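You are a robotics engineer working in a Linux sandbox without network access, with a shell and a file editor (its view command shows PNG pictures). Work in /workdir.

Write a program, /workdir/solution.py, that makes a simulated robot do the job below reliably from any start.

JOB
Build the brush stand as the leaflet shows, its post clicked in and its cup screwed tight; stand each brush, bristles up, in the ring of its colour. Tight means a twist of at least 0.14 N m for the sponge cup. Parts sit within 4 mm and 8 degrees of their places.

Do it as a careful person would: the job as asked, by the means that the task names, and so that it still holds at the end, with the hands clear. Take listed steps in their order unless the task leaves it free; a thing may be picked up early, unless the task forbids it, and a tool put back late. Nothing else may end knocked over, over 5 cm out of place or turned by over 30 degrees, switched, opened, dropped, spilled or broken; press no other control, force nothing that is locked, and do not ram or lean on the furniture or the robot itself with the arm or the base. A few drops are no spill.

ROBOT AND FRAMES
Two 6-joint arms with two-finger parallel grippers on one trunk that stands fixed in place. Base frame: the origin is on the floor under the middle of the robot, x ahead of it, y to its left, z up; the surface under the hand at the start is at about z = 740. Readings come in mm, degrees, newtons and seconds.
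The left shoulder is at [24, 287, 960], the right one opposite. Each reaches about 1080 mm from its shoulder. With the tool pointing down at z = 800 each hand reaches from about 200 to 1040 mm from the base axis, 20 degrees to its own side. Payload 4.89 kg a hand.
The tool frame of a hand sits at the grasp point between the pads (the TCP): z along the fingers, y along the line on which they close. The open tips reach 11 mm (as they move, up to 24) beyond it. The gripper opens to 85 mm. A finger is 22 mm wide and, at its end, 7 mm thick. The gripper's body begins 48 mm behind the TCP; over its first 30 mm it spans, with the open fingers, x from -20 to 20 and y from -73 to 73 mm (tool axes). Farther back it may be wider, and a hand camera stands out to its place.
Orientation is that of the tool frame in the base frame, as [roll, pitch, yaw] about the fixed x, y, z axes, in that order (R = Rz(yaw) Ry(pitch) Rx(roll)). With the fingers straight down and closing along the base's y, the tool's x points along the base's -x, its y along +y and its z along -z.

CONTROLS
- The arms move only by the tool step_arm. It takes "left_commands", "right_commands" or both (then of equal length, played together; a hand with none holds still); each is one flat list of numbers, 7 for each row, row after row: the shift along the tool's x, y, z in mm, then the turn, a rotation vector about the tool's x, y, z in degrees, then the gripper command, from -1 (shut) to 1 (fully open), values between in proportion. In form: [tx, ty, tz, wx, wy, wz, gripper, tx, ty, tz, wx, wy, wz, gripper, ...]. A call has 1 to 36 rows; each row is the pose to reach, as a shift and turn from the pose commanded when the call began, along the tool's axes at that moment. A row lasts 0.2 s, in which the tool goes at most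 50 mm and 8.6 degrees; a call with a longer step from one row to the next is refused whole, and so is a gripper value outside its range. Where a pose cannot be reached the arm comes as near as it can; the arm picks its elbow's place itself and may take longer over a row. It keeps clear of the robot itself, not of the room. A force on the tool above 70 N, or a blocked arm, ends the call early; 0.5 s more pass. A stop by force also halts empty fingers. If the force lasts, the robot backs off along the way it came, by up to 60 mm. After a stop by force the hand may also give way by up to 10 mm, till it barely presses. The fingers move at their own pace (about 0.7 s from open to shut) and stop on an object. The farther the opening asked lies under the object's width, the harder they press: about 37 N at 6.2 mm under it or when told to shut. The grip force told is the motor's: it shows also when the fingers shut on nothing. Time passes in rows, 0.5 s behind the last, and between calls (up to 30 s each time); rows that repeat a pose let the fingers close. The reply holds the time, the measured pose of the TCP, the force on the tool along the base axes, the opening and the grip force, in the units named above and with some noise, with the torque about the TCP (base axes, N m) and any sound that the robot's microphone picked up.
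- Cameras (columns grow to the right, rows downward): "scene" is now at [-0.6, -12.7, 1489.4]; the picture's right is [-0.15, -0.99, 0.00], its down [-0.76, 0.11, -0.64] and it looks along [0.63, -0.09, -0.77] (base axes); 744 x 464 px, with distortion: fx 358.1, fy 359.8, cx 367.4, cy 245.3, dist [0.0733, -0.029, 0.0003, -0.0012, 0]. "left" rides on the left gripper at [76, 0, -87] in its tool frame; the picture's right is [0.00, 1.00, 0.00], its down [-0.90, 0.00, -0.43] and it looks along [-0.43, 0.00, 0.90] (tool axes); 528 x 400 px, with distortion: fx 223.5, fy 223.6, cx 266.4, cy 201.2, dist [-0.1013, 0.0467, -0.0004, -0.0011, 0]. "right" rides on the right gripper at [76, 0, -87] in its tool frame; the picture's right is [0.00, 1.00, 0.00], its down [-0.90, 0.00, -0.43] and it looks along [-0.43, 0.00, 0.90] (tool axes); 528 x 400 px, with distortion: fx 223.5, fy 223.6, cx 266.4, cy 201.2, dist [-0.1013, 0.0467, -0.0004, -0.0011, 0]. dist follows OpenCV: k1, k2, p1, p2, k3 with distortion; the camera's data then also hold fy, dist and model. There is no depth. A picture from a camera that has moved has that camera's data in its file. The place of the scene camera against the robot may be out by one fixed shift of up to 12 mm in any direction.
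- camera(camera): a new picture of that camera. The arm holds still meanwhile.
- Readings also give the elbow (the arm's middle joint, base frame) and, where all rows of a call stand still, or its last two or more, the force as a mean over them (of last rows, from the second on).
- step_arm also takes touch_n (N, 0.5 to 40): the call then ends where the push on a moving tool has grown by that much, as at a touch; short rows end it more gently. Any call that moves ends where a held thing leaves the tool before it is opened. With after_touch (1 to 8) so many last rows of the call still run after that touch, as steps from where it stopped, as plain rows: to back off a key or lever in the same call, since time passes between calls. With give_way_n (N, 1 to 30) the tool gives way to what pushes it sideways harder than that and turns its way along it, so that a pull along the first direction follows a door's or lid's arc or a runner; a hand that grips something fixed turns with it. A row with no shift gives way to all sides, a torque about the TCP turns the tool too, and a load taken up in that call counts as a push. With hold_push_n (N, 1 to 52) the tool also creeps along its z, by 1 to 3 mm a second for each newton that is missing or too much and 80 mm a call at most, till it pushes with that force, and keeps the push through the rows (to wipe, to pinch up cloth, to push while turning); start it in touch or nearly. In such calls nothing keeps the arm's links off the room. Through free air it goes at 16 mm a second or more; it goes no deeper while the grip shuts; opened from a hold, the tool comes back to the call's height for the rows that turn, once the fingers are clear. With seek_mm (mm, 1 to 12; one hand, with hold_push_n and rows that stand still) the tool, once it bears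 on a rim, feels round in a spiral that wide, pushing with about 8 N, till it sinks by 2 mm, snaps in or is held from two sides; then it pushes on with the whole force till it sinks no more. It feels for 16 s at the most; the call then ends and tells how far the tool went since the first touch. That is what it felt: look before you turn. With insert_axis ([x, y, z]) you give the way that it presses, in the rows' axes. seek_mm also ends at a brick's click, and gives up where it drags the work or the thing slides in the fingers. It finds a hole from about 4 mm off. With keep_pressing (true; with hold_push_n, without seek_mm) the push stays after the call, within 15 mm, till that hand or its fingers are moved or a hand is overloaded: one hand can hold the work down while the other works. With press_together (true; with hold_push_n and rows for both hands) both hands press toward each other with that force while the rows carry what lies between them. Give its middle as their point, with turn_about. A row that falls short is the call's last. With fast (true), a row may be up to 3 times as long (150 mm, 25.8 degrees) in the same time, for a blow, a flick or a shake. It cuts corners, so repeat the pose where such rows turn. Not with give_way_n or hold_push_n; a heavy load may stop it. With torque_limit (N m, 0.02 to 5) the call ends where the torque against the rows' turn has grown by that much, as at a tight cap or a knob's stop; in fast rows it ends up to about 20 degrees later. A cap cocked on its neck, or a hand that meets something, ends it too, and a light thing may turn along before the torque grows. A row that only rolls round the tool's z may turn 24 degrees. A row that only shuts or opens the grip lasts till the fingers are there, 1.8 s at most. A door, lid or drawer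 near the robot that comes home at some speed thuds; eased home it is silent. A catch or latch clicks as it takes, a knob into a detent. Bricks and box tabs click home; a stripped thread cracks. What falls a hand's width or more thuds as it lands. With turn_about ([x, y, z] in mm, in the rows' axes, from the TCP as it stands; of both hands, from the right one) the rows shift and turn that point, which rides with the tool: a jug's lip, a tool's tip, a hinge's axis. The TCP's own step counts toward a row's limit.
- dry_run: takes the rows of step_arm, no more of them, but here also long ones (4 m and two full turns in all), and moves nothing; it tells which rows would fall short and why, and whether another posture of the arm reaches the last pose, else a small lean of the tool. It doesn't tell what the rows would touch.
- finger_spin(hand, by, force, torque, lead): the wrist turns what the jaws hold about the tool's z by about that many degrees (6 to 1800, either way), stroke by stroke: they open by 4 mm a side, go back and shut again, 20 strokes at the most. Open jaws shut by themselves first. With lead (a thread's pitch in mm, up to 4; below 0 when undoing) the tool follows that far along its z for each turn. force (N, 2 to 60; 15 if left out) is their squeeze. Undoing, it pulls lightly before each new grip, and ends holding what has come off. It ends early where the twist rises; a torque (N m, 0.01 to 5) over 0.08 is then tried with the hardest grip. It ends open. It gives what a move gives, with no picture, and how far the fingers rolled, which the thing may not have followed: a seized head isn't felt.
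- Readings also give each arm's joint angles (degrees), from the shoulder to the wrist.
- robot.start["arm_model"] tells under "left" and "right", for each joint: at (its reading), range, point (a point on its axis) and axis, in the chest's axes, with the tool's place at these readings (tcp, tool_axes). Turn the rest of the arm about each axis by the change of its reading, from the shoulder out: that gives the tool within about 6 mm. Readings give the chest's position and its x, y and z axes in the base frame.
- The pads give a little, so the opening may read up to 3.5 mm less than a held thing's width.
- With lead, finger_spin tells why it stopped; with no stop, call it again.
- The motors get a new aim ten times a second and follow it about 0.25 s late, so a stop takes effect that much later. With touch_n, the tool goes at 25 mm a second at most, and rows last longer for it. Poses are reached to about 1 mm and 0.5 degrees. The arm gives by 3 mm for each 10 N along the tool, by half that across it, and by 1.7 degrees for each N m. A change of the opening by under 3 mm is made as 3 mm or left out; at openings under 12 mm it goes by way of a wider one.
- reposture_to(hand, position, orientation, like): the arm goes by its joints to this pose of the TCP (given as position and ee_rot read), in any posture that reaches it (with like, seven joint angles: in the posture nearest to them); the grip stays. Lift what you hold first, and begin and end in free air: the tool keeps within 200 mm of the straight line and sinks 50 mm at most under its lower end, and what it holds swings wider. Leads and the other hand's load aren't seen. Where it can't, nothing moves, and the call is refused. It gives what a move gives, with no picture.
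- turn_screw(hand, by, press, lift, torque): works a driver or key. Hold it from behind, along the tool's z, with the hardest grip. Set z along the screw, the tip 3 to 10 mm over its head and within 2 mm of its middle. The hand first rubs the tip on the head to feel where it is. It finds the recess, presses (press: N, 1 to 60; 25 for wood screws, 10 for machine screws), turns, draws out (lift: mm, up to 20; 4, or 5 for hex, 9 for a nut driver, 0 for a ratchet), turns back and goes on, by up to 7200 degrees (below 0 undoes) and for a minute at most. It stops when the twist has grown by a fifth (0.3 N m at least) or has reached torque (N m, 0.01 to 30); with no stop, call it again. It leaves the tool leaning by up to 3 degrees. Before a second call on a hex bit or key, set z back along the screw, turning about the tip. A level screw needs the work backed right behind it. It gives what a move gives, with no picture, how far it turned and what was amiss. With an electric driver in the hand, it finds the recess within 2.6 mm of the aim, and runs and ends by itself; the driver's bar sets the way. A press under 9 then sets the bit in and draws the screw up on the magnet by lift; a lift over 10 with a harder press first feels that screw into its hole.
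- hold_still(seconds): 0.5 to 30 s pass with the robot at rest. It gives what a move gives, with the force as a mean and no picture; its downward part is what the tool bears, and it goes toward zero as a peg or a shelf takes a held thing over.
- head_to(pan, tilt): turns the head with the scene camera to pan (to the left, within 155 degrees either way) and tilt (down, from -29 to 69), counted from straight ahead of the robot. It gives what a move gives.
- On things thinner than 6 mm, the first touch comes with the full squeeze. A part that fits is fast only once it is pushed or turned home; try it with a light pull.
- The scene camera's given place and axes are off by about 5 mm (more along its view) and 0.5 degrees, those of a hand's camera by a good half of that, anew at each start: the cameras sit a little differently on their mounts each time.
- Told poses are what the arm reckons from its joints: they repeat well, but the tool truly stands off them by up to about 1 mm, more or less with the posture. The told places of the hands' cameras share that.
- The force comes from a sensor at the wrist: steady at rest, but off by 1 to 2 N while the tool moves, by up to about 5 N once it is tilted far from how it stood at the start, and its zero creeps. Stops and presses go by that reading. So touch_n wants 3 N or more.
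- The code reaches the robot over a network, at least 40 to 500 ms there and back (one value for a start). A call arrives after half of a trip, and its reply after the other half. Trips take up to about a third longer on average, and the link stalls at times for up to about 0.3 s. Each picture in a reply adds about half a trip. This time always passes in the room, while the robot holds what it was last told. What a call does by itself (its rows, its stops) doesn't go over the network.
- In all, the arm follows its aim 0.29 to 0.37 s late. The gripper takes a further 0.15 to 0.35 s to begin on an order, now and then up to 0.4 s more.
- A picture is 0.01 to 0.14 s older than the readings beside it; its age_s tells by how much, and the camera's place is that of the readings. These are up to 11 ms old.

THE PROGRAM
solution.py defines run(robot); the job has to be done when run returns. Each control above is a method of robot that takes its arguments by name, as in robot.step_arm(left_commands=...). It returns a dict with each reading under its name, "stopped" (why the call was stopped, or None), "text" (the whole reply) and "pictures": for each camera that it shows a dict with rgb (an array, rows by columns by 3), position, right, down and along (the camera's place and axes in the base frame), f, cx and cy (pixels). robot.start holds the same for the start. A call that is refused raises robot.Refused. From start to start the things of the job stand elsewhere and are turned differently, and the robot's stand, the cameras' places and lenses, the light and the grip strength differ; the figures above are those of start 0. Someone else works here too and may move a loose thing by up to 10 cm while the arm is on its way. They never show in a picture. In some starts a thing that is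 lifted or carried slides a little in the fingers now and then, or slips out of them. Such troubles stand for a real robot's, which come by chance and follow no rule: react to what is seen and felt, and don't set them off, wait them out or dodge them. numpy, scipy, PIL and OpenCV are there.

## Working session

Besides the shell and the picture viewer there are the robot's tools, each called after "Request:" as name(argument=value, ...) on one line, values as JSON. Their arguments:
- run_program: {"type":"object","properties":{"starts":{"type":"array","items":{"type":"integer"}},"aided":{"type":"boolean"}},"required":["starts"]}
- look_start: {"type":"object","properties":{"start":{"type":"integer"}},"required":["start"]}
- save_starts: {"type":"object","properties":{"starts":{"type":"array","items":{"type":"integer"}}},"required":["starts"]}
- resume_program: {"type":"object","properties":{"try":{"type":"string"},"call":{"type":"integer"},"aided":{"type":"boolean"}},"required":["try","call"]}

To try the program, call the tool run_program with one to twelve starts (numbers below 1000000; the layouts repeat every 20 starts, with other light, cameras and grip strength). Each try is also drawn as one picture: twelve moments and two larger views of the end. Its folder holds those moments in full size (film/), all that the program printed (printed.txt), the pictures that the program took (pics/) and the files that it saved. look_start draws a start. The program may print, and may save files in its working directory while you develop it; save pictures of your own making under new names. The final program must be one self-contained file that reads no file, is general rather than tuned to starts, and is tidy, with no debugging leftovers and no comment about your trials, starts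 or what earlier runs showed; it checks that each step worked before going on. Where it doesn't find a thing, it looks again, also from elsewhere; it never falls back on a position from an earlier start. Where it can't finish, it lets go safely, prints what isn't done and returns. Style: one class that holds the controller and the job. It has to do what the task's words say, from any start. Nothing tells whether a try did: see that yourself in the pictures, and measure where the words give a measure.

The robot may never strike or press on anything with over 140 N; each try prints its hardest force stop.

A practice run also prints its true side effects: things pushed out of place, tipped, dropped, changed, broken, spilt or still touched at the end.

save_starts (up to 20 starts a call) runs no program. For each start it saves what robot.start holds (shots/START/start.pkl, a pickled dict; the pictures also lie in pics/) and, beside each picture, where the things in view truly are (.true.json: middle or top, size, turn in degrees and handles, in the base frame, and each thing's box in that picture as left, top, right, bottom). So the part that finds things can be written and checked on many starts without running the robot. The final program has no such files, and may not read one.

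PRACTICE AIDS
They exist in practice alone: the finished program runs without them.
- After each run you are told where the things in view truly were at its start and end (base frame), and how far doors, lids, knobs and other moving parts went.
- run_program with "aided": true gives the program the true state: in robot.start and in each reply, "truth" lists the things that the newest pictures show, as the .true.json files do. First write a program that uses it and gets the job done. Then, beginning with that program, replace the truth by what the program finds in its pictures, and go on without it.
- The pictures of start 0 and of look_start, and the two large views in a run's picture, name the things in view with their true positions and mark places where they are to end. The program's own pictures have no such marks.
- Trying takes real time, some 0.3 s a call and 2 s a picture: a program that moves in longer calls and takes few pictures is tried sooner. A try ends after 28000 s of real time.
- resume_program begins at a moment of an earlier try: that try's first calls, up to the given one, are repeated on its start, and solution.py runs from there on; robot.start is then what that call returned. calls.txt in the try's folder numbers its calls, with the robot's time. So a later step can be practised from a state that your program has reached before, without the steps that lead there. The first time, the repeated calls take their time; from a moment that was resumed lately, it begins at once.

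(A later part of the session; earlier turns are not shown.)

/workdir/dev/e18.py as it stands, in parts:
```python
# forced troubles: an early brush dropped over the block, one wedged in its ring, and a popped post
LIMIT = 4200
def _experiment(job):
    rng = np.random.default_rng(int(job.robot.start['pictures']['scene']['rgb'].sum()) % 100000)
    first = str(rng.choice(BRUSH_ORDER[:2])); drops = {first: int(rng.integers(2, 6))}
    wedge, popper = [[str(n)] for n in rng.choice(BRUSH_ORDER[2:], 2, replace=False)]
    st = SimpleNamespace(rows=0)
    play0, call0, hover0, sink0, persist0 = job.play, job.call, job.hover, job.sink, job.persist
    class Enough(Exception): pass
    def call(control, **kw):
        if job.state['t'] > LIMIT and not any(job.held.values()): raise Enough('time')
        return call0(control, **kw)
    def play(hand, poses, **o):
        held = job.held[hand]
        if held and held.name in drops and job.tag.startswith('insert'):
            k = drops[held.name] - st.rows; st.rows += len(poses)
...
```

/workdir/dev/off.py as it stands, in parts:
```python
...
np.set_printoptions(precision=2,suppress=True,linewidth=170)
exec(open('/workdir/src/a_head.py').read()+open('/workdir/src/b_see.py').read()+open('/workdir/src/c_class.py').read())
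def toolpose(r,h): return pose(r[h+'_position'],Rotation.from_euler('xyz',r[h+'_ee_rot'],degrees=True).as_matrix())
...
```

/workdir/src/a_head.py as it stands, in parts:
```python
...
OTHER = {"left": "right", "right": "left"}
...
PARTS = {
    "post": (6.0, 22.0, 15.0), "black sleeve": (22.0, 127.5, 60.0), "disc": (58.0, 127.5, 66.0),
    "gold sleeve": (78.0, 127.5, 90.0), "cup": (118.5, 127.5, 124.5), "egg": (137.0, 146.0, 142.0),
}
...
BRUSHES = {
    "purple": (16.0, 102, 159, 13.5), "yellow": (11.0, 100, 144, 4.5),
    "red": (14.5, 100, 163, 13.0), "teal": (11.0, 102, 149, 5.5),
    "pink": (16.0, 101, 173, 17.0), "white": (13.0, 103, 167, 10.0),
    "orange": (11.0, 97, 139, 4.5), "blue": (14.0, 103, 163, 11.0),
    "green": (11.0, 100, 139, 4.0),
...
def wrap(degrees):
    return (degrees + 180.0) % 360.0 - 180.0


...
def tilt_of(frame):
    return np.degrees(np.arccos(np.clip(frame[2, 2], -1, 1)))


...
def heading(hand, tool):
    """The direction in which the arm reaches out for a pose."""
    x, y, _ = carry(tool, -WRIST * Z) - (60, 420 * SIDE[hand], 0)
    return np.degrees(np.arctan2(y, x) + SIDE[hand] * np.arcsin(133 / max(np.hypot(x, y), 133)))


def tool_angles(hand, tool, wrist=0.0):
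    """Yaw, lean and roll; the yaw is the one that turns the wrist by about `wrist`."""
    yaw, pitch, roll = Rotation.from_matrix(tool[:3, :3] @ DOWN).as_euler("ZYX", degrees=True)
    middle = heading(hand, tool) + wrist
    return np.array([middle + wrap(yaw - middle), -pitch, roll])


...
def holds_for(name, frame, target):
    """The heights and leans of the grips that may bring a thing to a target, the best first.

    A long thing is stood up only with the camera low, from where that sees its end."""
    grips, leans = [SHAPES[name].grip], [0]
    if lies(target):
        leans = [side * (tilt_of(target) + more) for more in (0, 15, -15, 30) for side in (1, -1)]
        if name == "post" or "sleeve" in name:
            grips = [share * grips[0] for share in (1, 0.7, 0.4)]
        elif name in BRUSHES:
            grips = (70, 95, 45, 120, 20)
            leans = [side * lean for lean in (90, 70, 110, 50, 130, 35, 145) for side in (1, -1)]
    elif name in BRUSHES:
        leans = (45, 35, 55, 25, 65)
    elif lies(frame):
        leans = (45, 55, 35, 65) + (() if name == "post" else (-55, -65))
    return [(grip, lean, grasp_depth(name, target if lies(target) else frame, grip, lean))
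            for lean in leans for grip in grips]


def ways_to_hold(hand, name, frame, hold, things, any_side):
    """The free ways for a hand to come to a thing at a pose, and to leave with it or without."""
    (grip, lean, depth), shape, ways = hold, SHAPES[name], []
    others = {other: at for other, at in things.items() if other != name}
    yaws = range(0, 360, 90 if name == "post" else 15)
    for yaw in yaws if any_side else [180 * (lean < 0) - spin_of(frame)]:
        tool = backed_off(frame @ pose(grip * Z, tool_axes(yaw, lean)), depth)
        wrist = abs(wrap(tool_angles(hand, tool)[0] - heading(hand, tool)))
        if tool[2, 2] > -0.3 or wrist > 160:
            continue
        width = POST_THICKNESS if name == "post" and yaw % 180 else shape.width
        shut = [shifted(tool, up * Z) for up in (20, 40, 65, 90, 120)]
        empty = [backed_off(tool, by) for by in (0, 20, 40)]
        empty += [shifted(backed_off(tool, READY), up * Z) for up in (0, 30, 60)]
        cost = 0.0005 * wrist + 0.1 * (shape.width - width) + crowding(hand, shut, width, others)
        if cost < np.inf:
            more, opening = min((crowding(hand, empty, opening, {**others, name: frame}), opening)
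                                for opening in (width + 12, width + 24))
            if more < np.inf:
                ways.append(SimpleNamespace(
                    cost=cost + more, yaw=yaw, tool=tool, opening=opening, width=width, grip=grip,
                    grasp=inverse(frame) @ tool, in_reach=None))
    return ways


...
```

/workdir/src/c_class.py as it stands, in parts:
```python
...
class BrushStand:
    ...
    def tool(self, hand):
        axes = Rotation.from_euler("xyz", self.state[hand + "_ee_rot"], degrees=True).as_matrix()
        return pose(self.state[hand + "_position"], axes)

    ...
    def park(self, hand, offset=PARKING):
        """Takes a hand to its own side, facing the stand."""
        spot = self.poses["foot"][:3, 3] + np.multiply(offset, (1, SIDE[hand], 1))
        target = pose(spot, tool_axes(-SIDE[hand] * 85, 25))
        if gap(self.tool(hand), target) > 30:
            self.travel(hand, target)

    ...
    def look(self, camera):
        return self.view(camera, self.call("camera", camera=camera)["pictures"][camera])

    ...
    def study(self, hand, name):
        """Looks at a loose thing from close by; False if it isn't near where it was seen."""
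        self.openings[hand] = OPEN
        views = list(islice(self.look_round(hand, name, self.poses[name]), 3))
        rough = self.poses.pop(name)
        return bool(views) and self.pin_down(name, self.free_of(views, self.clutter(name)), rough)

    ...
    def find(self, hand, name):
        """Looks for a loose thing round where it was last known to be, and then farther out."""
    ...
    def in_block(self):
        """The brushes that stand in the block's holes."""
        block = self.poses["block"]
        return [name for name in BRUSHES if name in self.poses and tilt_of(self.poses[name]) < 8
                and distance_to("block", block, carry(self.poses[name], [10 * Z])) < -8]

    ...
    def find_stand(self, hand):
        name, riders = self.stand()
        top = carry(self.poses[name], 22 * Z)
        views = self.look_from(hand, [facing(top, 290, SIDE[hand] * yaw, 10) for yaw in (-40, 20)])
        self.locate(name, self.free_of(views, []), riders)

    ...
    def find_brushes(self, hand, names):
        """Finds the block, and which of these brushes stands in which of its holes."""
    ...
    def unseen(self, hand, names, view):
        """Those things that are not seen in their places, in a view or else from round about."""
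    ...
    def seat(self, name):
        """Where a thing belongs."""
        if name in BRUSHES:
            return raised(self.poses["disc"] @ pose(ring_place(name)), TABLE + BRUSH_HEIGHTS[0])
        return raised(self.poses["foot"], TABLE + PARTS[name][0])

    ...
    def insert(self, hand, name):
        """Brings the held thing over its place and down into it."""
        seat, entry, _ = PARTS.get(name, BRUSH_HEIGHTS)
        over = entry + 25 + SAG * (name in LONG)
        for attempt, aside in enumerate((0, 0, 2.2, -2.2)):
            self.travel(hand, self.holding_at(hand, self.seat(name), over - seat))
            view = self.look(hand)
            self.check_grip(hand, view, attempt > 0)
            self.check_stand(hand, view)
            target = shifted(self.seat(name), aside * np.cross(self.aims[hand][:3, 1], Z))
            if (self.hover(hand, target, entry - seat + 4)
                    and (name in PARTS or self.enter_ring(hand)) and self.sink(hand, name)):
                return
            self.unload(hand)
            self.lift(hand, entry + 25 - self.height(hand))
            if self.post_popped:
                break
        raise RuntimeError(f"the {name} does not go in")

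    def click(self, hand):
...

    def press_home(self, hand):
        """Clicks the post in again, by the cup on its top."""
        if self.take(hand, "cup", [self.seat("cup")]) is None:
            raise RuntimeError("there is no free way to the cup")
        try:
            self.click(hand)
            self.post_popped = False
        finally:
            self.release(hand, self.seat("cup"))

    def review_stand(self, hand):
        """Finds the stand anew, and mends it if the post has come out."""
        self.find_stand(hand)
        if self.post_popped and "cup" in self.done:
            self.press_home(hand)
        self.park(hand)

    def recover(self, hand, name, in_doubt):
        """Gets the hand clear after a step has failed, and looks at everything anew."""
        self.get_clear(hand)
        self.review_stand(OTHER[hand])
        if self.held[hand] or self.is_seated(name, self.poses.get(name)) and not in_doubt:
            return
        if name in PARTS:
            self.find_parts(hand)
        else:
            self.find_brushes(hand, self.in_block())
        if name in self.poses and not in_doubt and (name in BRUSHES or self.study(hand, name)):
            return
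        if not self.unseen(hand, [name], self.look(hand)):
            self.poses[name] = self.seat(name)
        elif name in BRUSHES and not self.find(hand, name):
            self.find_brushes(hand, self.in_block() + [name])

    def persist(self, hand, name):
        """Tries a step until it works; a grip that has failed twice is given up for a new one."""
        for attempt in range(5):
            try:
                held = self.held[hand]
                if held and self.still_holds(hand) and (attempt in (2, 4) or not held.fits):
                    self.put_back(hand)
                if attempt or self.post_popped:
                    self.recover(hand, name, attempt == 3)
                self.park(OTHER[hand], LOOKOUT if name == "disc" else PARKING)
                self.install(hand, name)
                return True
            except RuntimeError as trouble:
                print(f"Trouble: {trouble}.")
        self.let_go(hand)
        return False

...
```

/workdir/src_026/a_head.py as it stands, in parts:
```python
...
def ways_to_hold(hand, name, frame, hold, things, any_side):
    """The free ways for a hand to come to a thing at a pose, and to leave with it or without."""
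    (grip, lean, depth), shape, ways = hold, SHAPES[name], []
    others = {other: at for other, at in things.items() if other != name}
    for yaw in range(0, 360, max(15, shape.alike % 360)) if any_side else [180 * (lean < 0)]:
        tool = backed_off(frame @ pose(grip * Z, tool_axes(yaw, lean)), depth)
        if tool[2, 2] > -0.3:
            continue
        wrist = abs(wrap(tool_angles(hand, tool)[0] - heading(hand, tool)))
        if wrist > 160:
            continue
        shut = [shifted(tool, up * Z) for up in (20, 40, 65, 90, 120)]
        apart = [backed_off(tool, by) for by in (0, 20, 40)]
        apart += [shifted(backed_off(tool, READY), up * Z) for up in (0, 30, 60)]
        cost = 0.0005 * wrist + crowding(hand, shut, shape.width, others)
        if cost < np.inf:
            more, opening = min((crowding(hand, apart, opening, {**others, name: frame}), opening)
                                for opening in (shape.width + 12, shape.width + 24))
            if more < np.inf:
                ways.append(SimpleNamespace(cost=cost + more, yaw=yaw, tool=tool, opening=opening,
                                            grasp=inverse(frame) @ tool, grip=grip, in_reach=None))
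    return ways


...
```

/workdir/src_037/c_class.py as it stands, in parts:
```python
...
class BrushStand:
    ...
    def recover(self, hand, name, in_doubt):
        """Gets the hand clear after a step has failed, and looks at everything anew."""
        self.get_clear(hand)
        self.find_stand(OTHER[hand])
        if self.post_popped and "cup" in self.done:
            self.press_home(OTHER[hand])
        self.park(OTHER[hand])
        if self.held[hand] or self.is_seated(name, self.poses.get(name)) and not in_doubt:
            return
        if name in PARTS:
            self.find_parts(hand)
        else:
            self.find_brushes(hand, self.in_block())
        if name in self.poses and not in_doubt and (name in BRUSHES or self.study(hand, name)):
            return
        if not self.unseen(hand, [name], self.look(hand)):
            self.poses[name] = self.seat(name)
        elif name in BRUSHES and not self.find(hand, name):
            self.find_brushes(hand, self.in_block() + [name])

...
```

```bash
cd /workdir && cp -r src src_040 && python3 - <<'EOF'
import re
p='src/c_class.py'; s=open(p).read()
def rep(a,b):
    global s
    assert s.count(a)==1,(a,s.count(a)); s=s.replace(a,b)
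i=s.index('    def press_home(self, hand):'); j=s.index('    def recover(self, hand, name, in_doubt):')
s=s[:i]+'''    def leans_in_ring(self, hand, name):
        """Whether a brush that seems to be in its place from one side proves to stand askew."""
        self.poses[name] = self.seat(name)
        return self.study(hand, name) and tilt_of(self.poses[name]) > 10

'''+s[j:]
rep('''        self.review_stand(OTHER[hand])
        if self.held''','''        self.find_stand(OTHER[hand])
        self.park(OTHER[hand])
        if self.held''')
rep('''        if not self.unseen(hand, [name], self.look(hand)):
            self.poses[name] = self.seat(name)
        elif name in BRUSHES and not self.find(hand, name):
            self.find_brushes(hand, self.in_block() + [name])
''','''        if self.unseen(hand, [name], self.look(hand)):
            if name in BRUSHES and not self.find(hand, name):
                self.find_brushes(hand, self.in_block() + [name])
        elif name in PARTS or not self.leans_in_ring(hand, name):
            self.poses[name] = self.seat(name)
''')
rep('if attempt or self.post_popped:','if attempt:')
rep('''            if self.post_popped:
                self.park("right")
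                self.review_stand("left")
''','')
rep('''            if self.post_popped:
                break
''','')
open(p,'w').write(s)
p='src/a_head.py'; s=open(p).read()
rep('''        wrist = abs(wrap(tool_angles(hand, tool)[0] - heading(hand, tool)))
        if tool[2, 2] > -0.3 or wrist > 160:
            continue
''','''        if tool[2, 2] > -0.3:
            continue
        wrist = abs(wrap(tool_angles(hand, tool)[0] - heading(hand, tool)))
        if wrist > 160:
            continue
''')
open(p,'w').write(s)
EOF
grep -n "post_popped" src/*.py; sed -i 's/ press_home / leans_in_ring /' dev/wrap.py; grep -n -E "DROP|! |make_room|set_aside|< find|< study|< take" runs/040_start263/log.txt | sed -n 10,60p | cut -c1-200
```

```text
src/c_class.py:19:        self.post_popped = False
src/c_class.py:30:            self.post_popped = True
src/c_class.py:900:        if self.post_popped:
src/c_class.py:902:        if not missing and not self.post_popped:
309: 282.7    < study True cpu 1.1 gold sleeve [809.  111.2 776. ] yaw -0.1 tilt 0.0 | err [ 0.  -0.8  0. ] yaw 223.0 tilt 0
328: 301.2    < take  cpu 0.9
385: 345.2    < study True cpu 1.1 cup [686.5 117.7 769.5] yaw -0.1 tilt 0.0 | err [ 0.5 -0.3  0.5] yaw 159.0 tilt 0
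404: 364.1    < take  cpu 0.9
468: 525.0    < study True cpu 2.1 egg [560.8 118.7 783. ] yaw 0.3 tilt 0.0 | err [-0.2 -0.3  0. ] yaw 0.0 tilt 0
487: 545.0    < take  cpu 1.0
558: 608.0    < take  cpu 1.8
563: 615.9    DROP purple tip at [ 657.5 -366.4  902.6]
565: 618.0   ! insert RuntimeError('the purple left the fingers')
566: 618.0  ! install RuntimeError('the purple left the fingers')
587: 639.0   < find_stand  cpu 1.7 
613: 666.0   < find_brushes  cpu 0.5 block [ 656.6 -306.2  758. ] yaw 0.8 tilt 0.0 | err [-0.4 -0.2  0. ] yaw 1.0 tilt 0
654: 731.4    < study True cpu 2.9 purple [ 641.7 -281.9  785.5] yaw 97.2 tilt 87.7 | err [-0.3  0.1  0.5] yaw 97.0 tilt 89
655: 731.4   < find True cpu 6.8 purple [ 641.7 -281.9  785.5] yaw 97.2 tilt 87.7 | err [-0.3  0.1  0.5] yaw 97.0 tilt 89
673: 755.5    < study True cpu 2.9 purple [ 641.8 -281.7  785.5] yaw 97.0 tilt 87.7 | err [-0.2  0.3  0.5] yaw 97.0 tilt 89
678: 755.5    < take  cpu 0.2 purple [ 641.8 -281.7  785.5] yaw 97.0 tilt 87.7 | err [-0.2  0.3  0.5] yaw 97.0 tilt 89
679: 755.5    > set_aside right purple
720: 755.5     < take  cpu 5.1 purple [ 641.8 -281.7  785.5] yaw 97.0 tilt 87.7 | err [-0.2  0.3  0.5] yaw 97.0 tilt 89
721: 755.5    < set_aside False cpu 24.1 purple [ 641.8 -281.7  785.5] yaw 97.0 tilt 87.7 | err [-0.2  0.3  0.5] yaw 97.0 tilt 89
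722: 755.5    > make_room right purple
723: 755.5     > set_aside right green
769: 868.3      ! take RuntimeError('the green is not where it was')
770: 868.3     ! set_aside RuntimeError('the green is not where it was')
771: 868.3    ! make_room RuntimeError('the green is not where it was')
772: 868.3   ! fetch RuntimeError('the green is not where it was')
773: 868.3  ! install RuntimeError('the green is not where it was')
796: 896.0   < find_stand  cpu 2.1 
822: 923.0   < find_brushes  cpu 0.5 block [ 656.5 -306.3  758. ] yaw 0.8 tilt 0.0 | err [-0.5 -0.3  0. ] yaw 1.0 tilt 0
840: 944.3    < study True cpu 3.0 purple [ 641.8 -281.6  785.5] yaw 97.1 tilt 87.7 | err [-0.2  0.4  0.5] yaw 97.0 tilt 89
845: 944.3    < take  cpu 0.2 purple [ 641.8 -281.6  785.5] yaw 97.1 tilt 87.7 | err [-0.2  0.4  0.5] yaw 97.0 tilt 89
846: 944.3    > set_aside right purple
887: 944.3     < take  cpu 5.0 purple [ 641.8 -281.6  785.5] yaw 97.1 tilt 87.7 | err [-0.2  0.4  0.5] yaw 97.0 tilt 89
888: 944.3    < set_aside False cpu 24.4 purple [ 641.8 -281.6  785.5] yaw 97.1 tilt 87.7 | err [-0.2  0.4  0.5] yaw 97.0 tilt 89
889: 944.3    > make_room right purple
890: 944.3     > set_aside right green
945:1071.2      ! take RuntimeError('the green is not gripped as meant')
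946:1071.2     ! set_aside RuntimeError('the green is not gripped as meant')
947:1071.2    ! make_room RuntimeError('the green is not gripped as meant')
948:1071.2   ! fetch RuntimeError('the green is not gripped as meant')
949:1071.2  ! install RuntimeError('the green is not gripped as meant')
973:1100.3   < find_stand  cpu 2.1 
999:1127.6   < find_brushes  cpu 0.6 block [ 656.7 -306.2  758. ] yaw 0.8 tilt 0.0 | err [-0.3 -0.2  0. ] yaw 1.0 tilt 0
1042:1200.0    < study True cpu 3.1 purple [ 636.5 -281.5  785.5] yaw 97.6 tilt 87.7 | err [-0.5  1.5  0.5] yaw 96.0 tilt 89
1043:1200.0   < find True cpu 7.2 purple [ 636.5 -281.5  785.5] yaw 97.6 tilt 87.7 | err [-0.5  1.5  0.5] yaw 96.0 tilt 89
1061:1224.1    < study True cpu 2.9 purple [ 636.7 -284.6  785.5] yaw 97.7 tilt 87.7 | err [-0.3 -1.6  0.5] yaw 96.0 tilt 89
1066:1224.1    < take  cpu 0.2 purple [ 636.7 -284.6  785.5] yaw 97.7 tilt 87.7 | err [-0.3 -1.6  0.5] yaw 96.0 tilt 89
1067:1224.1    > set_aside right purple
1108:1224.1     < take  cpu 5.7 purple [ 636.7 -284.6  785.5] yaw 97.7 tilt 87.7 | err [-0.3 -1.6  0.5] yaw 96.0 tilt 89
1109:1224.1    < set_aside False cpu 25.7 purple [ 636.7 -284.6  785.5] yaw 97.7 tilt 87.7 | err [-0.3 -1.6  0.5] yaw 96.0 tilt 89
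1110:1224.1    > make_room right purple
1111:1224.1     > set_aside right green
```

```bash
cd /workdir && sed -n 924,945p runs/040_start263/log.txt | cut -c1-220; sed -n 757,769p runs/040_start263/log.txt | cut -c1-220; grep -B14 "! take RuntimeError('the green is not gripped" runs/040_start264/log.txt | head -16 | cut -c1-200
```

```text
 944.3      > choose_grasp right green
 944.3         []
 944.3      < choose_grasp  cpu 2.3
 944.3      > take right green
 944.3       > choose_grasp right green
 944.3          [(np.float64(0.07), array([-105.,  -50.,    0.]), 35.0), (np.float64(0.42), array([-0. , 38.8,  0. ]), 35.0)]
 944.3       < choose_grasp  cpu 5.7
1050.2       . step r [ 640.3 -352.1  953.2] [ 6.1 -5.7  0.1] F [ 0.7 -0.4  0.8] g 35.5 0.0   
1053.7       . step r [ 639.2 -368.8  952.9] [-75.  -38.1  -0.4] F [ 0.2  0.3 -0.8] g 35.5 0.0   
1056.0       . step r [ 638.7 -374.9  952.8] [-105.1  -50.1   -0.3] F [-0.5  0.1 -1.1] g 35.5 0.2   
1057.7       . step r [ 638.3 -374.6  925.8] [-105.1  -50.1   -0.3] F [-0.7  0.4 -0.2] g 35.5 0.1   
1057.7       * view 94 right
1061.1       . step r [ 645.4 -348.9  902.8] [-105.1  -50.1   -0.3] F [-0.4 -0.5 -0.5] g 35.5 0.1 {'touch_n': 5}  
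1061.1       * view 95 right
1064.2       . step r [ 651.2 -326.3  883.8] [-105.1  -50.1   -0.3] F [ 0.2 -0.7 -1.3] g 35.5 0.0 {'touch_n': 5}  
1064.2       * view 96 right
1066.8       . step r [ 651.2 -326.4  883.8] [-105.1  -50.1   -0.3] F [ 0.2 -0.7 -0.9] g 4.8 25.9   
1066.8       > release right
1068.9        . step r [ 651.2 -326.4  883.8] [-105.1  -50.1   -0.3] F [ 0.  -0.7 -1.1] g 34.8 0.0   
1071.2        . step r [ 637.8 -374.8  925.5] [-105.   -50.1   -0.2] F [-0.5  0.4 -1.4] g 34.8 0.1   
1071.2       < release  cpu 0.0
1071.2      ! take RuntimeError('the green is not gripped as meant')
 755.5      > choose_grasp right green
 755.5         []
 755.5      < choose_grasp  cpu 2.2
 755.5      > take right green
 755.5       > choose_grasp right green
 755.5          [(np.float64(0.07), array([-105.,  -50.,    0.]), 35.0), (np.float64(0.42), array([-0. , 38.8,  0. ]), 35.0)]
 755.5       < choose_grasp  cpu 5.8
 860.9       . step r [ 640.5 -351.5  953.4] [ 5.9 -5.9 -0.2] F [0.8 0.4 1.1] g 34.8 0.2   
 864.4       . step r [ 639.1 -368.5  953.1] [-74.7 -37.7   0. ] F [ 0.1 -0.2 -0.5] g 34.8 0.0   
 866.6       . step r [ 638.5 -374.6  953.3] [-105.3  -49.7   -0.4] F [-0.4 -0.2 -0.5] g 34.8 0.1   
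 868.3       . step r [ 638.2 -374.4  926. ] [-105.2  -49.7   -0.4] F [-0.9 -0.3 -0.1] g 34.8 0.1   
 868.3       * view 85 right
 868.3      ! take RuntimeError('the green is not where it was')
 837.5       . step r [ 638.4 -324.7  953.3] [ 6.  -5.7 -0.1] F [-0.8  0.6  0.3] g 35.2 0.0   
 840.9       . step r [ 644.7 -338.5  953.3] [-74.9 -38.1  -0.2] F [-2.2 -0.6  0.5] g 35.2 0.0   
 843.0       . step r [ 646.2 -342.5  953.1] [-105.3  -49.8   -0.1] F [-2.7 -1.2  1.2] g 35.2 0.0   
 844.5       . step r [ 646.  -342.4  925.5] [-105.3  -49.8   -0.2] F [-2.2 -1.3  2. ] g 35.2 0.2   
 844.5       * view 91 right
 847.5       . step r [ 652.5 -317.   902.7] [-105.3  -49.8   -0.1] F [-2.4 -1.7  1.6] g 35.2 0.0 {'touch_n': 5}  
 847.5       * view 92 right
 850.3       . step r [ 658.8 -294.2  883.7] [-105.2  -49.8   -0.1] F [-2.7 -1.9  1.4] g 35.2 0.0 {'touch_n': 5}  
 850.3       * view 93 right
 852.6       . step r [ 658.8 -294.4  883.6] [-105.2  -49.8   -0.1] F [-2.5 -1.9  1.2] g 5.2 26.8   
 852.6       > release right
 854.8        . step r [ 658.8 -294.4  883.6] [-105.2  -49.8   -0.1] F [-2.7 -2.   1.3] g 34.8 0.1   
 856.9        . step r [ 645.3 -342.1  925.2] [-105.2  -49.8   -0.1] F [-1.9 -0.9  1.3] g 34.8 0.0   
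 856.9       < release  cpu 0.0
 856.9      ! take RuntimeError('the green is not gripped as meant')
--
```

```bash
cd /workdir && sed -i 's/grips = (70, 95, 45, 120, 20)/grips = (70, 95, 45, 108, 20)/' src/a_head.py && python3 - <<'EOF'
s=open('dev/e18.py').read()
s=s.replace("    st = SimpleNamespace(rows=0)\n","    st = SimpleNamespace(rows=0); popper.clear(); wedge.clear()\n").replace("LIMIT = 4200","LIMIT = 3600")
s=s.replace("# forced troubles: an early brush dropped over the block, one wedged in its ring, and a popped post","# forced trouble: an early brush dropped over the block")
open('dev/e19.py','w').write(s)
EOF
./build.sh dev e19
```

```text
2008 solution.py
```

Request:
run_program(starts=[263,264,273,274], aided=true)

```text
start 263: the program ran to its end; ended at 1394 s after 718 calls; force stops 0; side effects: none; picture: runs/044_start263/film.png
truly, at the start (base frame, mm): black sleeve middle [582.0, 180.0, 774.0], turned -113.0 degrees; guide disc middle [739.0, 256.0, 766.0], turned -99.0 degrees; gold sleeve middle [809.0, 112.0, 776.0], turned 133.0 degrees; blending egg middle [561.0, 120.0, 783.0], turned -90.0 degrees; pink powder brush middle [732.0, -304.0, 832.0], turned -89.0 degrees; teal crease brush middle [581.0, -247.0, 820.0], turned -89.0 degrees; red blush brush middle [656.0, -245.0, 828.0], turned -89.0 degrees; yellow shadow brush middle [583.0, -367.0, 818.0], turned -89.0 degrees; purple buffing brush middle [658.0, -365.0, 826.0], turned -89.0 degrees; green brow brush middle [657.0, -305.0, 816.0], turned -89.0 degrees; blue contour brush middle [733.0, -364.0, 828.0], turned -89.0 degrees; orange smudge brush middle [582.0, -307.0, 816.0], turned -89.0 degrees; white highlight brush middle [731.0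, -244.0, 830.0], turned -89.0 degrees; gold post middle [623.0, 268.0, 805.0], turned -90.0 degrees; sponge cup middle [686.0, 119.0, 769.0], turned 69.0 degrees; brush block middle [657.0, -306.0, 758.0], turned -89.0 degrees
truly, at the end (base frame, mm): guide disc middle [676.0, -50.0, 808.0], turned -89.0 degrees; gold sleeve middle [672.0, -51.0, 838.0], turned 119.0 degrees; blending egg middle [671.0, -51.0, 905.0], turned -103.0 degrees; pink powder brush middle [615.0, -31.0, 832.0], turned -55.0 degrees; teal crease brush middle [641.0, 1.0, 820.0], turned -88.0 degrees; red blush brush middle [682.0, 9.0, 828.0], turned -42.0 degrees; yellow shadow brush middle [718.0, -11.0, 818.0], turned -163.0 degrees; purple buffing brush middle [732.0, -49.0, 826.0], turned -116.0 degrees; green brow brush middle [719.0, -89.0, 816.0], turned -43.0 degrees; blue contour brush middle [683.0, -109.0, 828.0], turned 2.0 degrees; orange smudge brush middle [642.0, -103.0, 816.0], turned 17.0 degrees; white highlight brush middle [616.0, -71.0, 830.0], turned 2.0 degrees; sponge cup middle [672.0, -50.0, 872.0], turned 60.0 degrees; brush block middle [657.0, -306.0, 758.0], turned -89.0 degrees; purple pyjama shorts middle [710.0, -911.0, 773.0], its own corners (two of the hem, then the upper outer ends) [[659.0, -903.0, 741.0], [665.0, -1022.0, 741.0], [774.0, -1035.0, 745.0], [799.0, -885.0, 743.0]], the middle of its top edge [728.0, -990.0, 741.0], 18% lying open; parts board middle [676.0, 190.0, 748.0], turned -90.0 degrees
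The stand is built and every brush stands in its ring.
real 702 cpu 58

start 264: the program ran to its end; ended at 3604 s after 3686 calls; force stops 0; side effects: none; picture: runs/044_start264/film.png
truly, at the start (base frame, mm): black sleeve middle [612.0, 217.0, 774.0], turned -96.0 degrees; guide disc middle [729.0, 198.0, 766.0], turned -87.0 degrees; gold sleeve middle [624.0, 122.0, 776.0], turned -87.0 degrees; blending egg middle [547.0, 183.0, 783.0], turned -72.0 degrees; pink powder brush middle [740.0, -276.0, 832.0], turned -92.0 degrees; teal crease brush middle [591.0, -212.0, 820.0], turned -92.0 degrees; red blush brush middle [666.0, -214.0, 828.0], turned -92.0 degrees; yellow shadow brush middle [588.0, -332.0, 818.0], turned -92.0 degrees; purple buffing brush middle [663.0, -334.0, 826.0], turned -92.0 degrees; green brow brush middle [665.0, -274.0, 816.0], turned -92.0 degrees; blue contour brush middle [738.0, -336.0, 828.0], turned -92.0 degrees; orange smudge brush middle [590.0, -272.0, 816.0], turned -92.0 degrees; white highlight brush middle [741.0, -216.0, 830.0], turned -92.0 degrees; gold post middle [621.0, 270.0, 805.0], turned -87.0 degrees; sponge cup middle [533.0, 316.0, 758.0], turned -165.0 degrees; parts board middle [677.0, 195.0, 748.0], turned -87.0 degrees
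truly, at the end (base frame, mm): guide disc middle [676.0, -50.0, 808.0], turned -90.0 degrees; gold sleeve middle [672.0, -49.0, 838.0], turned -103.0 degrees; blending egg middle [672.0, -49.0, 904.0], turned -87.0 degrees; pink powder brush middle [616.0, -29.0, 832.0], turned -62.0 degrees; teal crease brush middle [641.0, 2.0, 820.0], turned -30.0 degrees; red blush brush middle [682.0, 10.0, 828.0], turned -31.0 degrees; yellow shadow brush middle [719.0, -11.0, 818.0], turned -165.0 degrees; purple buffing brush middle [654.0, -258.0, 786.0], turned -168.0 degrees; green brow brush middle [718.0, -89.0, 816.0], turned -15.0 degrees; blue contour brush middle [683.0, -109.0, 828.0], turned -2.0 degrees; orange smudge brush middle [641.0, -102.0, 816.0], turned -45.0 degrees; white highlight brush middle [616.0, -70.0, 830.0], turned -1.0 degrees; sponge cup middle [672.0, -50.0, 872.0], turned 78.0 degrees; brush block middle [671.0, -271.0, 758.0], turned -91.0 degrees; marble foot middle [676.0, -50.0, 751.0], turned -90.0 degrees; brush stand leaflet middle [949.0, -45.0, 873.0], turned -91.0 degrees
END time 14
real 2110 cpu 592

start 273: the program ran to its end; ended at 1420 s after 1139 calls; force stops 0; side effects: none; picture: runs/044_start273/film.png
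truly, at the start (base frame, mm): black sleeve middle [483.0, 326.0, 754.0], turned 32.0 degrees; guide disc middle [678.0, 173.0, 766.0], turned -95.0 degrees; gold sleeve middle [564.0, 112.0, 776.0], turned -95.0 degrees; blending egg middle [506.0, 117.0, 783.0], turned -95.0 degrees; pink powder brush middle [668.0, -282.0, 832.0], turned -83.0 degrees; teal crease brush middle [512.0, -240.0, 820.0], turned -83.0 degrees; red blush brush middle [586.0, -231.0, 828.0], turned -83.0 degrees; yellow shadow brush middle [526.0, -359.0, 818.0], turned -83.0 degrees; purple buffing brush middle [601.0, -350.0, 826.0], turned -83.0 degrees; green brow brush middle [593.0, -291.0, 816.0], turned -83.0 degrees; blue contour brush middle [675.0, -341.0, 828.0], turned -83.0 degrees; orange smudge brush middle [519.0, -300.0, 816.0], turned -83.0 degrees; white highlight brush middle [661.0, -222.0, 830.0], turned -83.0 degrees; gold post middle [580.0, 260.0, 805.0], turned -95.0 degrees; sponge cup middle [543.0, 179.0, 769.0], turned -95.0 degrees; parts board middle [626.0, 178.0, 748.0], turned -95.0 degrees
truly, at the end (base frame, mm): guide disc middle [625.0, -49.0, 808.0], turned -91.0 degrees; gold sleeve middle [620.0, -49.0, 838.0], turned -102.0 degrees; blending egg middle [620.0, -50.0, 905.0], turned -110.0 degrees; pink powder brush middle [564.0, -27.0, 832.0], turned -39.0 degrees; teal crease brush middle [591.0, 4.0, 820.0], turned -90.0 degrees; red blush brush middle [631.0, 10.0, 828.0], turned -31.0 degrees; yellow shadow brush middle [667.0, -12.0, 818.0], turned 171.0 degrees; purple buffing brush middle [681.0, -50.0, 826.0], turned -62.0 degrees; green brow brush middle [666.0, -89.0, 816.0], turned -46.0 degrees; blue contour brush middle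 [630.0, -109.0, 828.0], turned 4.0 degrees; orange smudge brush middle [590.0, -100.0, 816.0], turned 11.0 degrees; white highlight brush middle [563.0, -69.0, 830.0], turned 3.0 degrees; sponge cup middle [620.0, -49.0, 872.0], turned -134.0 degrees; purple pyjama shorts middle [660.0, -911.0, 773.0], its own corners (two of the hem, then the upper outer ends) [[609.0, -902.0, 741.0], [616.0, -1022.0, 741.0], [724.0, -1034.0, 745.0], [750.0, -885.0, 743.0]], the middle of its top edge [679.0, -989.0, 741.0], 18% lying open; brush block middle [592.0, -291.0, 758.0], turned -83.0 degrees; parts board middle [626.0, 178.0, 748.0], turned -95.0 degrees
The stand is built and every brush stands in its ring.
real 830 cpu 167

start 274: the program ran to its end; ended at 1031 s after 703 calls; force stops 0; side effects: none; picture: runs/044_start274/film.png
truly, at the start (base frame, mm): black sleeve middle [374.0, 385.0, 774.0], turned 72.0 degrees; guide disc middle [526.0, 283.0, 766.0], turned -102.0 degrees; gold sleeve middle [405.0, 237.0, 776.0], turned -102.0 degrees; blending egg middle [348.0, 248.0, 783.0], turned -102.0 degrees; pink powder brush middle [554.0, -193.0, 832.0], turned -93.0 degrees; teal crease brush middle [407.0, -125.0, 820.0], turned -93.0 degrees; red blush brush middle [482.0, -129.0, 828.0], turned -93.0 degrees; yellow shadow brush middle [402.0, -245.0, 818.0], turned -93.0 degrees; purple buffing brush middle [476.0, -249.0, 826.0], turned -93.0 degrees; green brow brush middle [479.0, -189.0, 816.0], turned -93.0 degrees; blue contour brush middle [551.0, -252.0, 828.0], turned -93.0 degrees; orange smudge brush middle [404.0, -185.0, 816.0], turned -93.0 degrees; white highlight brush middle [557.0, -133.0, 830.0], turned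 -93.0 degrees; gold post middle [439.0, 381.0, 805.0], turned -102.0 degrees; sponge cup middle [393.0, 305.0, 769.0], turned -102.0 degrees; brush block middle [479.0, -189.0, 758.0], turned -93.0 degrees
truly, at the end (base frame, mm): guide disc middle [476.0, 50.0, 808.0], turned -90.0 degrees; gold sleeve middle [473.0, 50.0, 838.0], turned -100.0 degrees; blending egg middle [471.0, 49.0, 905.0], turned -132.0 degrees; pink powder brush middle [415.0, 71.0, 832.0], turned -62.0 degrees; teal crease brush middle [442.0, 102.0, 820.0], turned -78.0 degrees; red blush brush middle [482.0, 109.0, 828.0], turned -33.0 degrees; yellow shadow brush middle [518.0, 88.0, 818.0], turned 116.0 degrees; purple buffing brush middle [532.0, 50.0, 826.0], turned -49.0 degrees; green brow brush middle [517.0, 11.0, 816.0], turned -135.0 degrees; blue contour brush middle [482.0, -9.0, 828.0], turned -2.0 degrees; orange smudge brush middle [441.0, -2.0, 816.0], turned 13.0 degrees; white highlight brush middle [415.0, 30.0, 830.0], turned -17.0 degrees; sponge cup middle [472.0, 50.0, 872.0], turned -161.0 degrees; purple pyjama shorts middle [510.0, -811.0, 773.0], its own corners (two of the hem, then the upper outer ends) [[459.0, -803.0, 741.0], [465.0, -922.0, 741.0], [574.0, -935.0, 745.0], [599.0, -785.0, 743.0]], the middle of its top edge [528.0, -890.0, 741.0], 18% lying open; parts board middle [475.0, 294.0, 748.0], turned -102.0 degrees; brush block middle [480.0, -189.0, 758.0], turned -93.0 degrees
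The stand is built and every brush stands in its ring.
real 571 cpu 54
```

```bash
cd /workdir && grep -n -E "DROP|! (install|recover)|RESULT|< make_room|< set_aside|< find |< study|< take" runs/044_start264/log.txt | sed -n '14,200p' | cut -c1-170 | awk '{k=$3" "$4" "$5; if (k!=p) print; p=k}' | tail -42
```

```text
2751:2633.8    < study True cpu 2.7 orange [736.  245.4 761.4] yaw -0.8 tilt 88.8 | err [ 1.  -0.6 -0.6] yaw 0.0 tilt 89
2756:2633.8    < take  cpu 0.7 orange [736.  245.4 761.4] yaw -0.8 tilt 88.8 | err [ 1.  -0.6 -0.6] yaw 0.0 tilt 89
2798:2633.8     < take  cpu 11.6 orange [736.  245.4 761.4] yaw -0.8 tilt 88.8 | err [ 1.  -0.6 -0.6] yaw 0.0 tilt 89
2799:2633.8    < set_aside False cpu 25.1 orange [736.  245.4 761.4] yaw -0.8 tilt 88.8 | err [ 1.  -0.6 -0.6] yaw 0.0 tilt 89
2801:2633.8    < make_room False cpu 0.0 orange [736.  245.4 761.4] yaw -0.8 tilt 88.8 | err [ 1.  -0.6 -0.6] yaw 0.0 tilt 89
2803:2633.8  ! install RuntimeError('there is no free way to take the orange')
2867:2769.3    < study True cpu 2.6 orange [735.9 245.4 761.4] yaw -0.8 tilt 88.8 | err [ 0.9 -0.6 -0.6] yaw 0.0 tilt 89
2872:2769.3    < take  cpu 0.7 orange [735.9 245.4 761.4] yaw -0.8 tilt 88.8 | err [ 0.9 -0.6 -0.6] yaw 0.0 tilt 89
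2914:2769.3     < take  cpu 11.0 orange [735.9 245.4 761.4] yaw -0.8 tilt 88.8 | err [ 0.9 -0.6 -0.6] yaw 0.0 tilt 89
2915:2769.3    < set_aside False cpu 24.6 orange [735.9 245.4 761.4] yaw -0.8 tilt 88.8 | err [ 0.9 -0.6 -0.6] yaw 0.0 tilt 89
2917:2769.3    < make_room False cpu 0.0 orange [735.9 245.4 761.4] yaw -0.8 tilt 88.8 | err [ 0.9 -0.6 -0.6] yaw 0.0 tilt 89
2919:2769.3  ! install RuntimeError('there is no free way to take the orange')
2983:2902.6    < study True cpu 2.4 orange [735.8 245.4 761.4] yaw -0.7 tilt 88.8 | err [ 0.8 -0.6 -0.6] yaw 0.0 tilt 89
2988:2902.6    < take  cpu 0.7 orange [735.8 245.4 761.4] yaw -0.7 tilt 88.8 | err [ 0.8 -0.6 -0.6] yaw 0.0 tilt 89
3030:2902.6     < take  cpu 11.1 orange [735.8 245.4 761.4] yaw -0.7 tilt 88.8 | err [ 0.8 -0.6 -0.6] yaw 0.0 tilt 89
3031:2902.6    < set_aside False cpu 24.3 orange [735.8 245.4 761.4] yaw -0.7 tilt 88.8 | err [ 0.8 -0.6 -0.6] yaw 0.0 tilt 89
3033:2902.6    < make_room False cpu 0.0 orange [735.8 245.4 761.4] yaw -0.7 tilt 88.8 | err [ 0.8 -0.6 -0.6] yaw 0.0 tilt 89
3035:2902.6  ! install RuntimeError('there is no free way to take the orange')
3168:3139.7    < study True cpu 2.5 orange [736.9 245.3 761.4] yaw -0.6 tilt 88.8 | err [ 1.9 -0.7 -0.6] yaw 0.0 tilt 89
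3169:3139.7   < find True cpu 18.2 orange [736.9 245.3 761.4] yaw -0.6 tilt 88.8 | err [ 1.9 -0.7 -0.6] yaw 0.0 tilt 89
3185:3155.0    < study True cpu 2.5 orange [735.7 245.4 761.4] yaw -0.7 tilt 88.8 | err [ 0.7 -0.6 -0.6] yaw 0.0 tilt 89
3190:3155.0    < take  cpu 0.7 orange [735.7 245.4 761.4] yaw -0.7 tilt 88.8 | err [ 0.7 -0.6 -0.6] yaw 0.0 tilt 89
3232:3155.0     < take  cpu 11.2 orange [735.7 245.4 761.4] yaw -0.7 tilt 88.8 | err [ 0.7 -0.6 -0.6] yaw 0.0 tilt 89
3233:3155.0    < set_aside False cpu 25.2 orange [735.7 245.4 761.4] yaw -0.7 tilt 88.8 | err [ 0.7 -0.6 -0.6] yaw 0.0 tilt 89
3235:3155.0    < make_room False cpu 0.0 orange [735.7 245.4 761.4] yaw -0.7 tilt 88.8 | err [ 0.7 -0.6 -0.6] yaw 0.0 tilt 89
3237:3155.0  ! install RuntimeError('there is no free way to take the orange')
3300:3287.6    < study True cpu 2.5 orange [735.9 245.3 761.4] yaw -0.8 tilt 88.8 | err [ 0.9 -0.7 -0.6] yaw 0.0 tilt 89
3305:3287.6    < take  cpu 0.7 orange [735.9 245.3 761.4] yaw -0.8 tilt 88.8 | err [ 0.9 -0.7 -0.6] yaw 0.0 tilt 89
3355:3347.2     < take  cpu 8.6
3366:3366.2    < set_aside True cpu 21.8 orange [676.1 196.5 761.4] yaw -60.0 tilt 88.8 | err [ 1.1 -1.5 -0.6] yaw -60.0 tilt 89
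3379:3380.8    < study True cpu 2.5 orange [675.7 197.4 761.4] yaw -60.3 tilt 88.8 | err [ 0.7 -0.6 -0.6] yaw -60.0 tilt 89
3392:3397.4    < take  cpu 0.7
3453:3430.5  RESULT right orange ok 815 s
3468:3446.1    < take  cpu 2.2
3531:3476.3  RESULT right blue ok 46 s
3563:3521.8    < study True cpu 2.7 purple [ 654.2 -256.3  785.5] yaw 101.6 tilt 87.7 | err [ 0.2  1.7 -0.5] yaw -78.0 tilt 88
3568:3521.8    < take  cpu 0.8 purple [ 654.2 -256.3  785.5] yaw 101.6 tilt 87.7 | err [ 0.2  1.7 -0.5] yaw -78.0 tilt 88
3607:3521.8     < take  cpu 0.0 purple [ 654.2 -256.3  785.5] yaw 101.6 tilt 87.7 | err [ 0.2  1.7 -0.5] yaw -78.0 tilt 88
3608:3521.8    < set_aside False cpu 13.4 purple [ 654.2 -256.3  785.5] yaw 101.6 tilt 87.7 | err [ 0.2  1.7 -0.5] yaw -78.0 tilt 88
3610:3521.8    < make_room False cpu 0.0 purple [ 654.2 -256.3  785.5] yaw 101.6 tilt 87.7 | err [ 0.2  1.7 -0.5] yaw -78.0 tilt 88
3612:3521.8  ! install RuntimeError('there is no free way to take the purple')
3667:3604.0  ! install Enough('time')
```

```bash
cd /workdir; grep -h -o -E "! [a-z_]+ [A-Za-z]+(Error|error)\(" runs/0[234]*/log.txt | awk '{print $3}' | sort | uniq -c; grep -l -E "! [a-z_]+ (Value|Key|Index|Type)Error" runs/0[234]*/log.txt; grep -h -E "Warning" runs/0[34]*/printed.txt | cut -c1-150 | sort | uniq -c; grep -n -E "DROP|! (install|recover)|RESULT|< make_room|< set_aside" runs/044_start264/log.txt | head -24 | cut -c1-150
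```

```text
      3 KeyError(
   2125 RuntimeError(
runs/020_start106/log.txt
      3 solution.py:1474: UserWarning: Gimbal lock detected. Setting third angle to zero since it is not possible to uniquely determine all angles.
415: 321.1  ! install RuntimeError('the left hand was held up')
677: 674.3    DROP purple tip at [ 663.5 -334.   954.5]
680: 676.2  ! install RuntimeError('the purple left the fingers')
835: 797.1    < set_aside False cpu 20.0 purple [ 649.  -258.9  785.5] yaw 102.8 tilt 87.7 | err [-0.   1.1 -0.5] yaw -76.0 tilt 88
890: 894.7  ! install RuntimeError('the green left the fingers')
1003: 955.8    < set_aside False cpu 20.6 purple [ 650.1 -259.4  785.5] yaw 103.0 tilt 87.7 | err [ 0.1  0.6 -0.5] yaw -76.0 tilt 88
1058:1056.4  ! install RuntimeError('the green left the fingers')
1214:1178.2    < set_aside False cpu 19.7 purple [ 651.8 -257.9  785.5] yaw 102.6 tilt 87.7 | err [-0.2  1.1 -0.5] yaw -77.0 tilt 88
1269:1276.3  ! install RuntimeError('the green left the fingers')
1382:1337.5    < set_aside False cpu 18.3 purple [ 654.2 -256.4  785.5] yaw 102.4 tilt 87.7 | err [ 0.2  1.6 -0.5] yaw -77.0 tilt 88
1447:1460.4     < set_aside True cpu 18.9 green [676.1 196.5 761.4] yaw 180.0 tilt 88.8 | err [ 1.1 -2.5 -0.6] yaw 181.0 tilt 89
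1448:1460.4    < make_room True cpu 18.9 purple [ 654.2 -256.4  785.5] yaw 102.4 tilt 87.7 | err [ 0.2  1.6 -0.5] yaw -77.0 tilt 88
1513:1484.7    < set_aside False cpu 16.9 purple [ 654.1 -256.4  785.5] yaw 102.0 tilt 87.7 | err [ 0.1  1.6 -0.5] yaw -77.0 tilt 88
1563:1553.7  ! install RuntimeError('the red is not where it was')
1570:1563.8  RESULT right purple FAIL 921 s
1635:1583.2    < set_aside False cpu 9.7 purple [ 652.9 -255.1  785.5] yaw 102.0 tilt 87.7 | err [-1.1  2.9 -0.5] yaw -77.0 tilt 88
1700:1658.0     < set_aside True cpu 11.8 red [618.4 148.6 765.1] yaw 180.0 tilt 87.7 | err [-0.6 -0.4 -0.9] yaw -90.0 tilt 87
1701:1658.0    < make_room True cpu 11.8 purple [ 652.9 -255.1  785.5] yaw 102.0 tilt 87.7 | err [-1.1  2.9 -0.5] yaw -77.0 tilt 88
1764:1712.0  ! install RuntimeError('the left hand was held up')
1780:1731.6  ! recover RuntimeError('the left hand was held up')
1784:1734.7  ! recover RuntimeError('the left hand was held up')
1788:1738.0  ! recover RuntimeError('the left hand was held up')
1880:1791.5    < set_aside False cpu 7.6 purple [ 654.1 -254.8  785.5] yaw 101.5 tilt 87.7 | err [-0.9  2.2 -0.5] yaw -78.0 tilt 88
1944:1865.5     < set_aside True cpu 16.6 orange [733.8 244.4 761.4] yaw -0.0 tilt 88.8 | err [-1.2 -1.6 -0.6] yaw 0.0 tilt 89
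```

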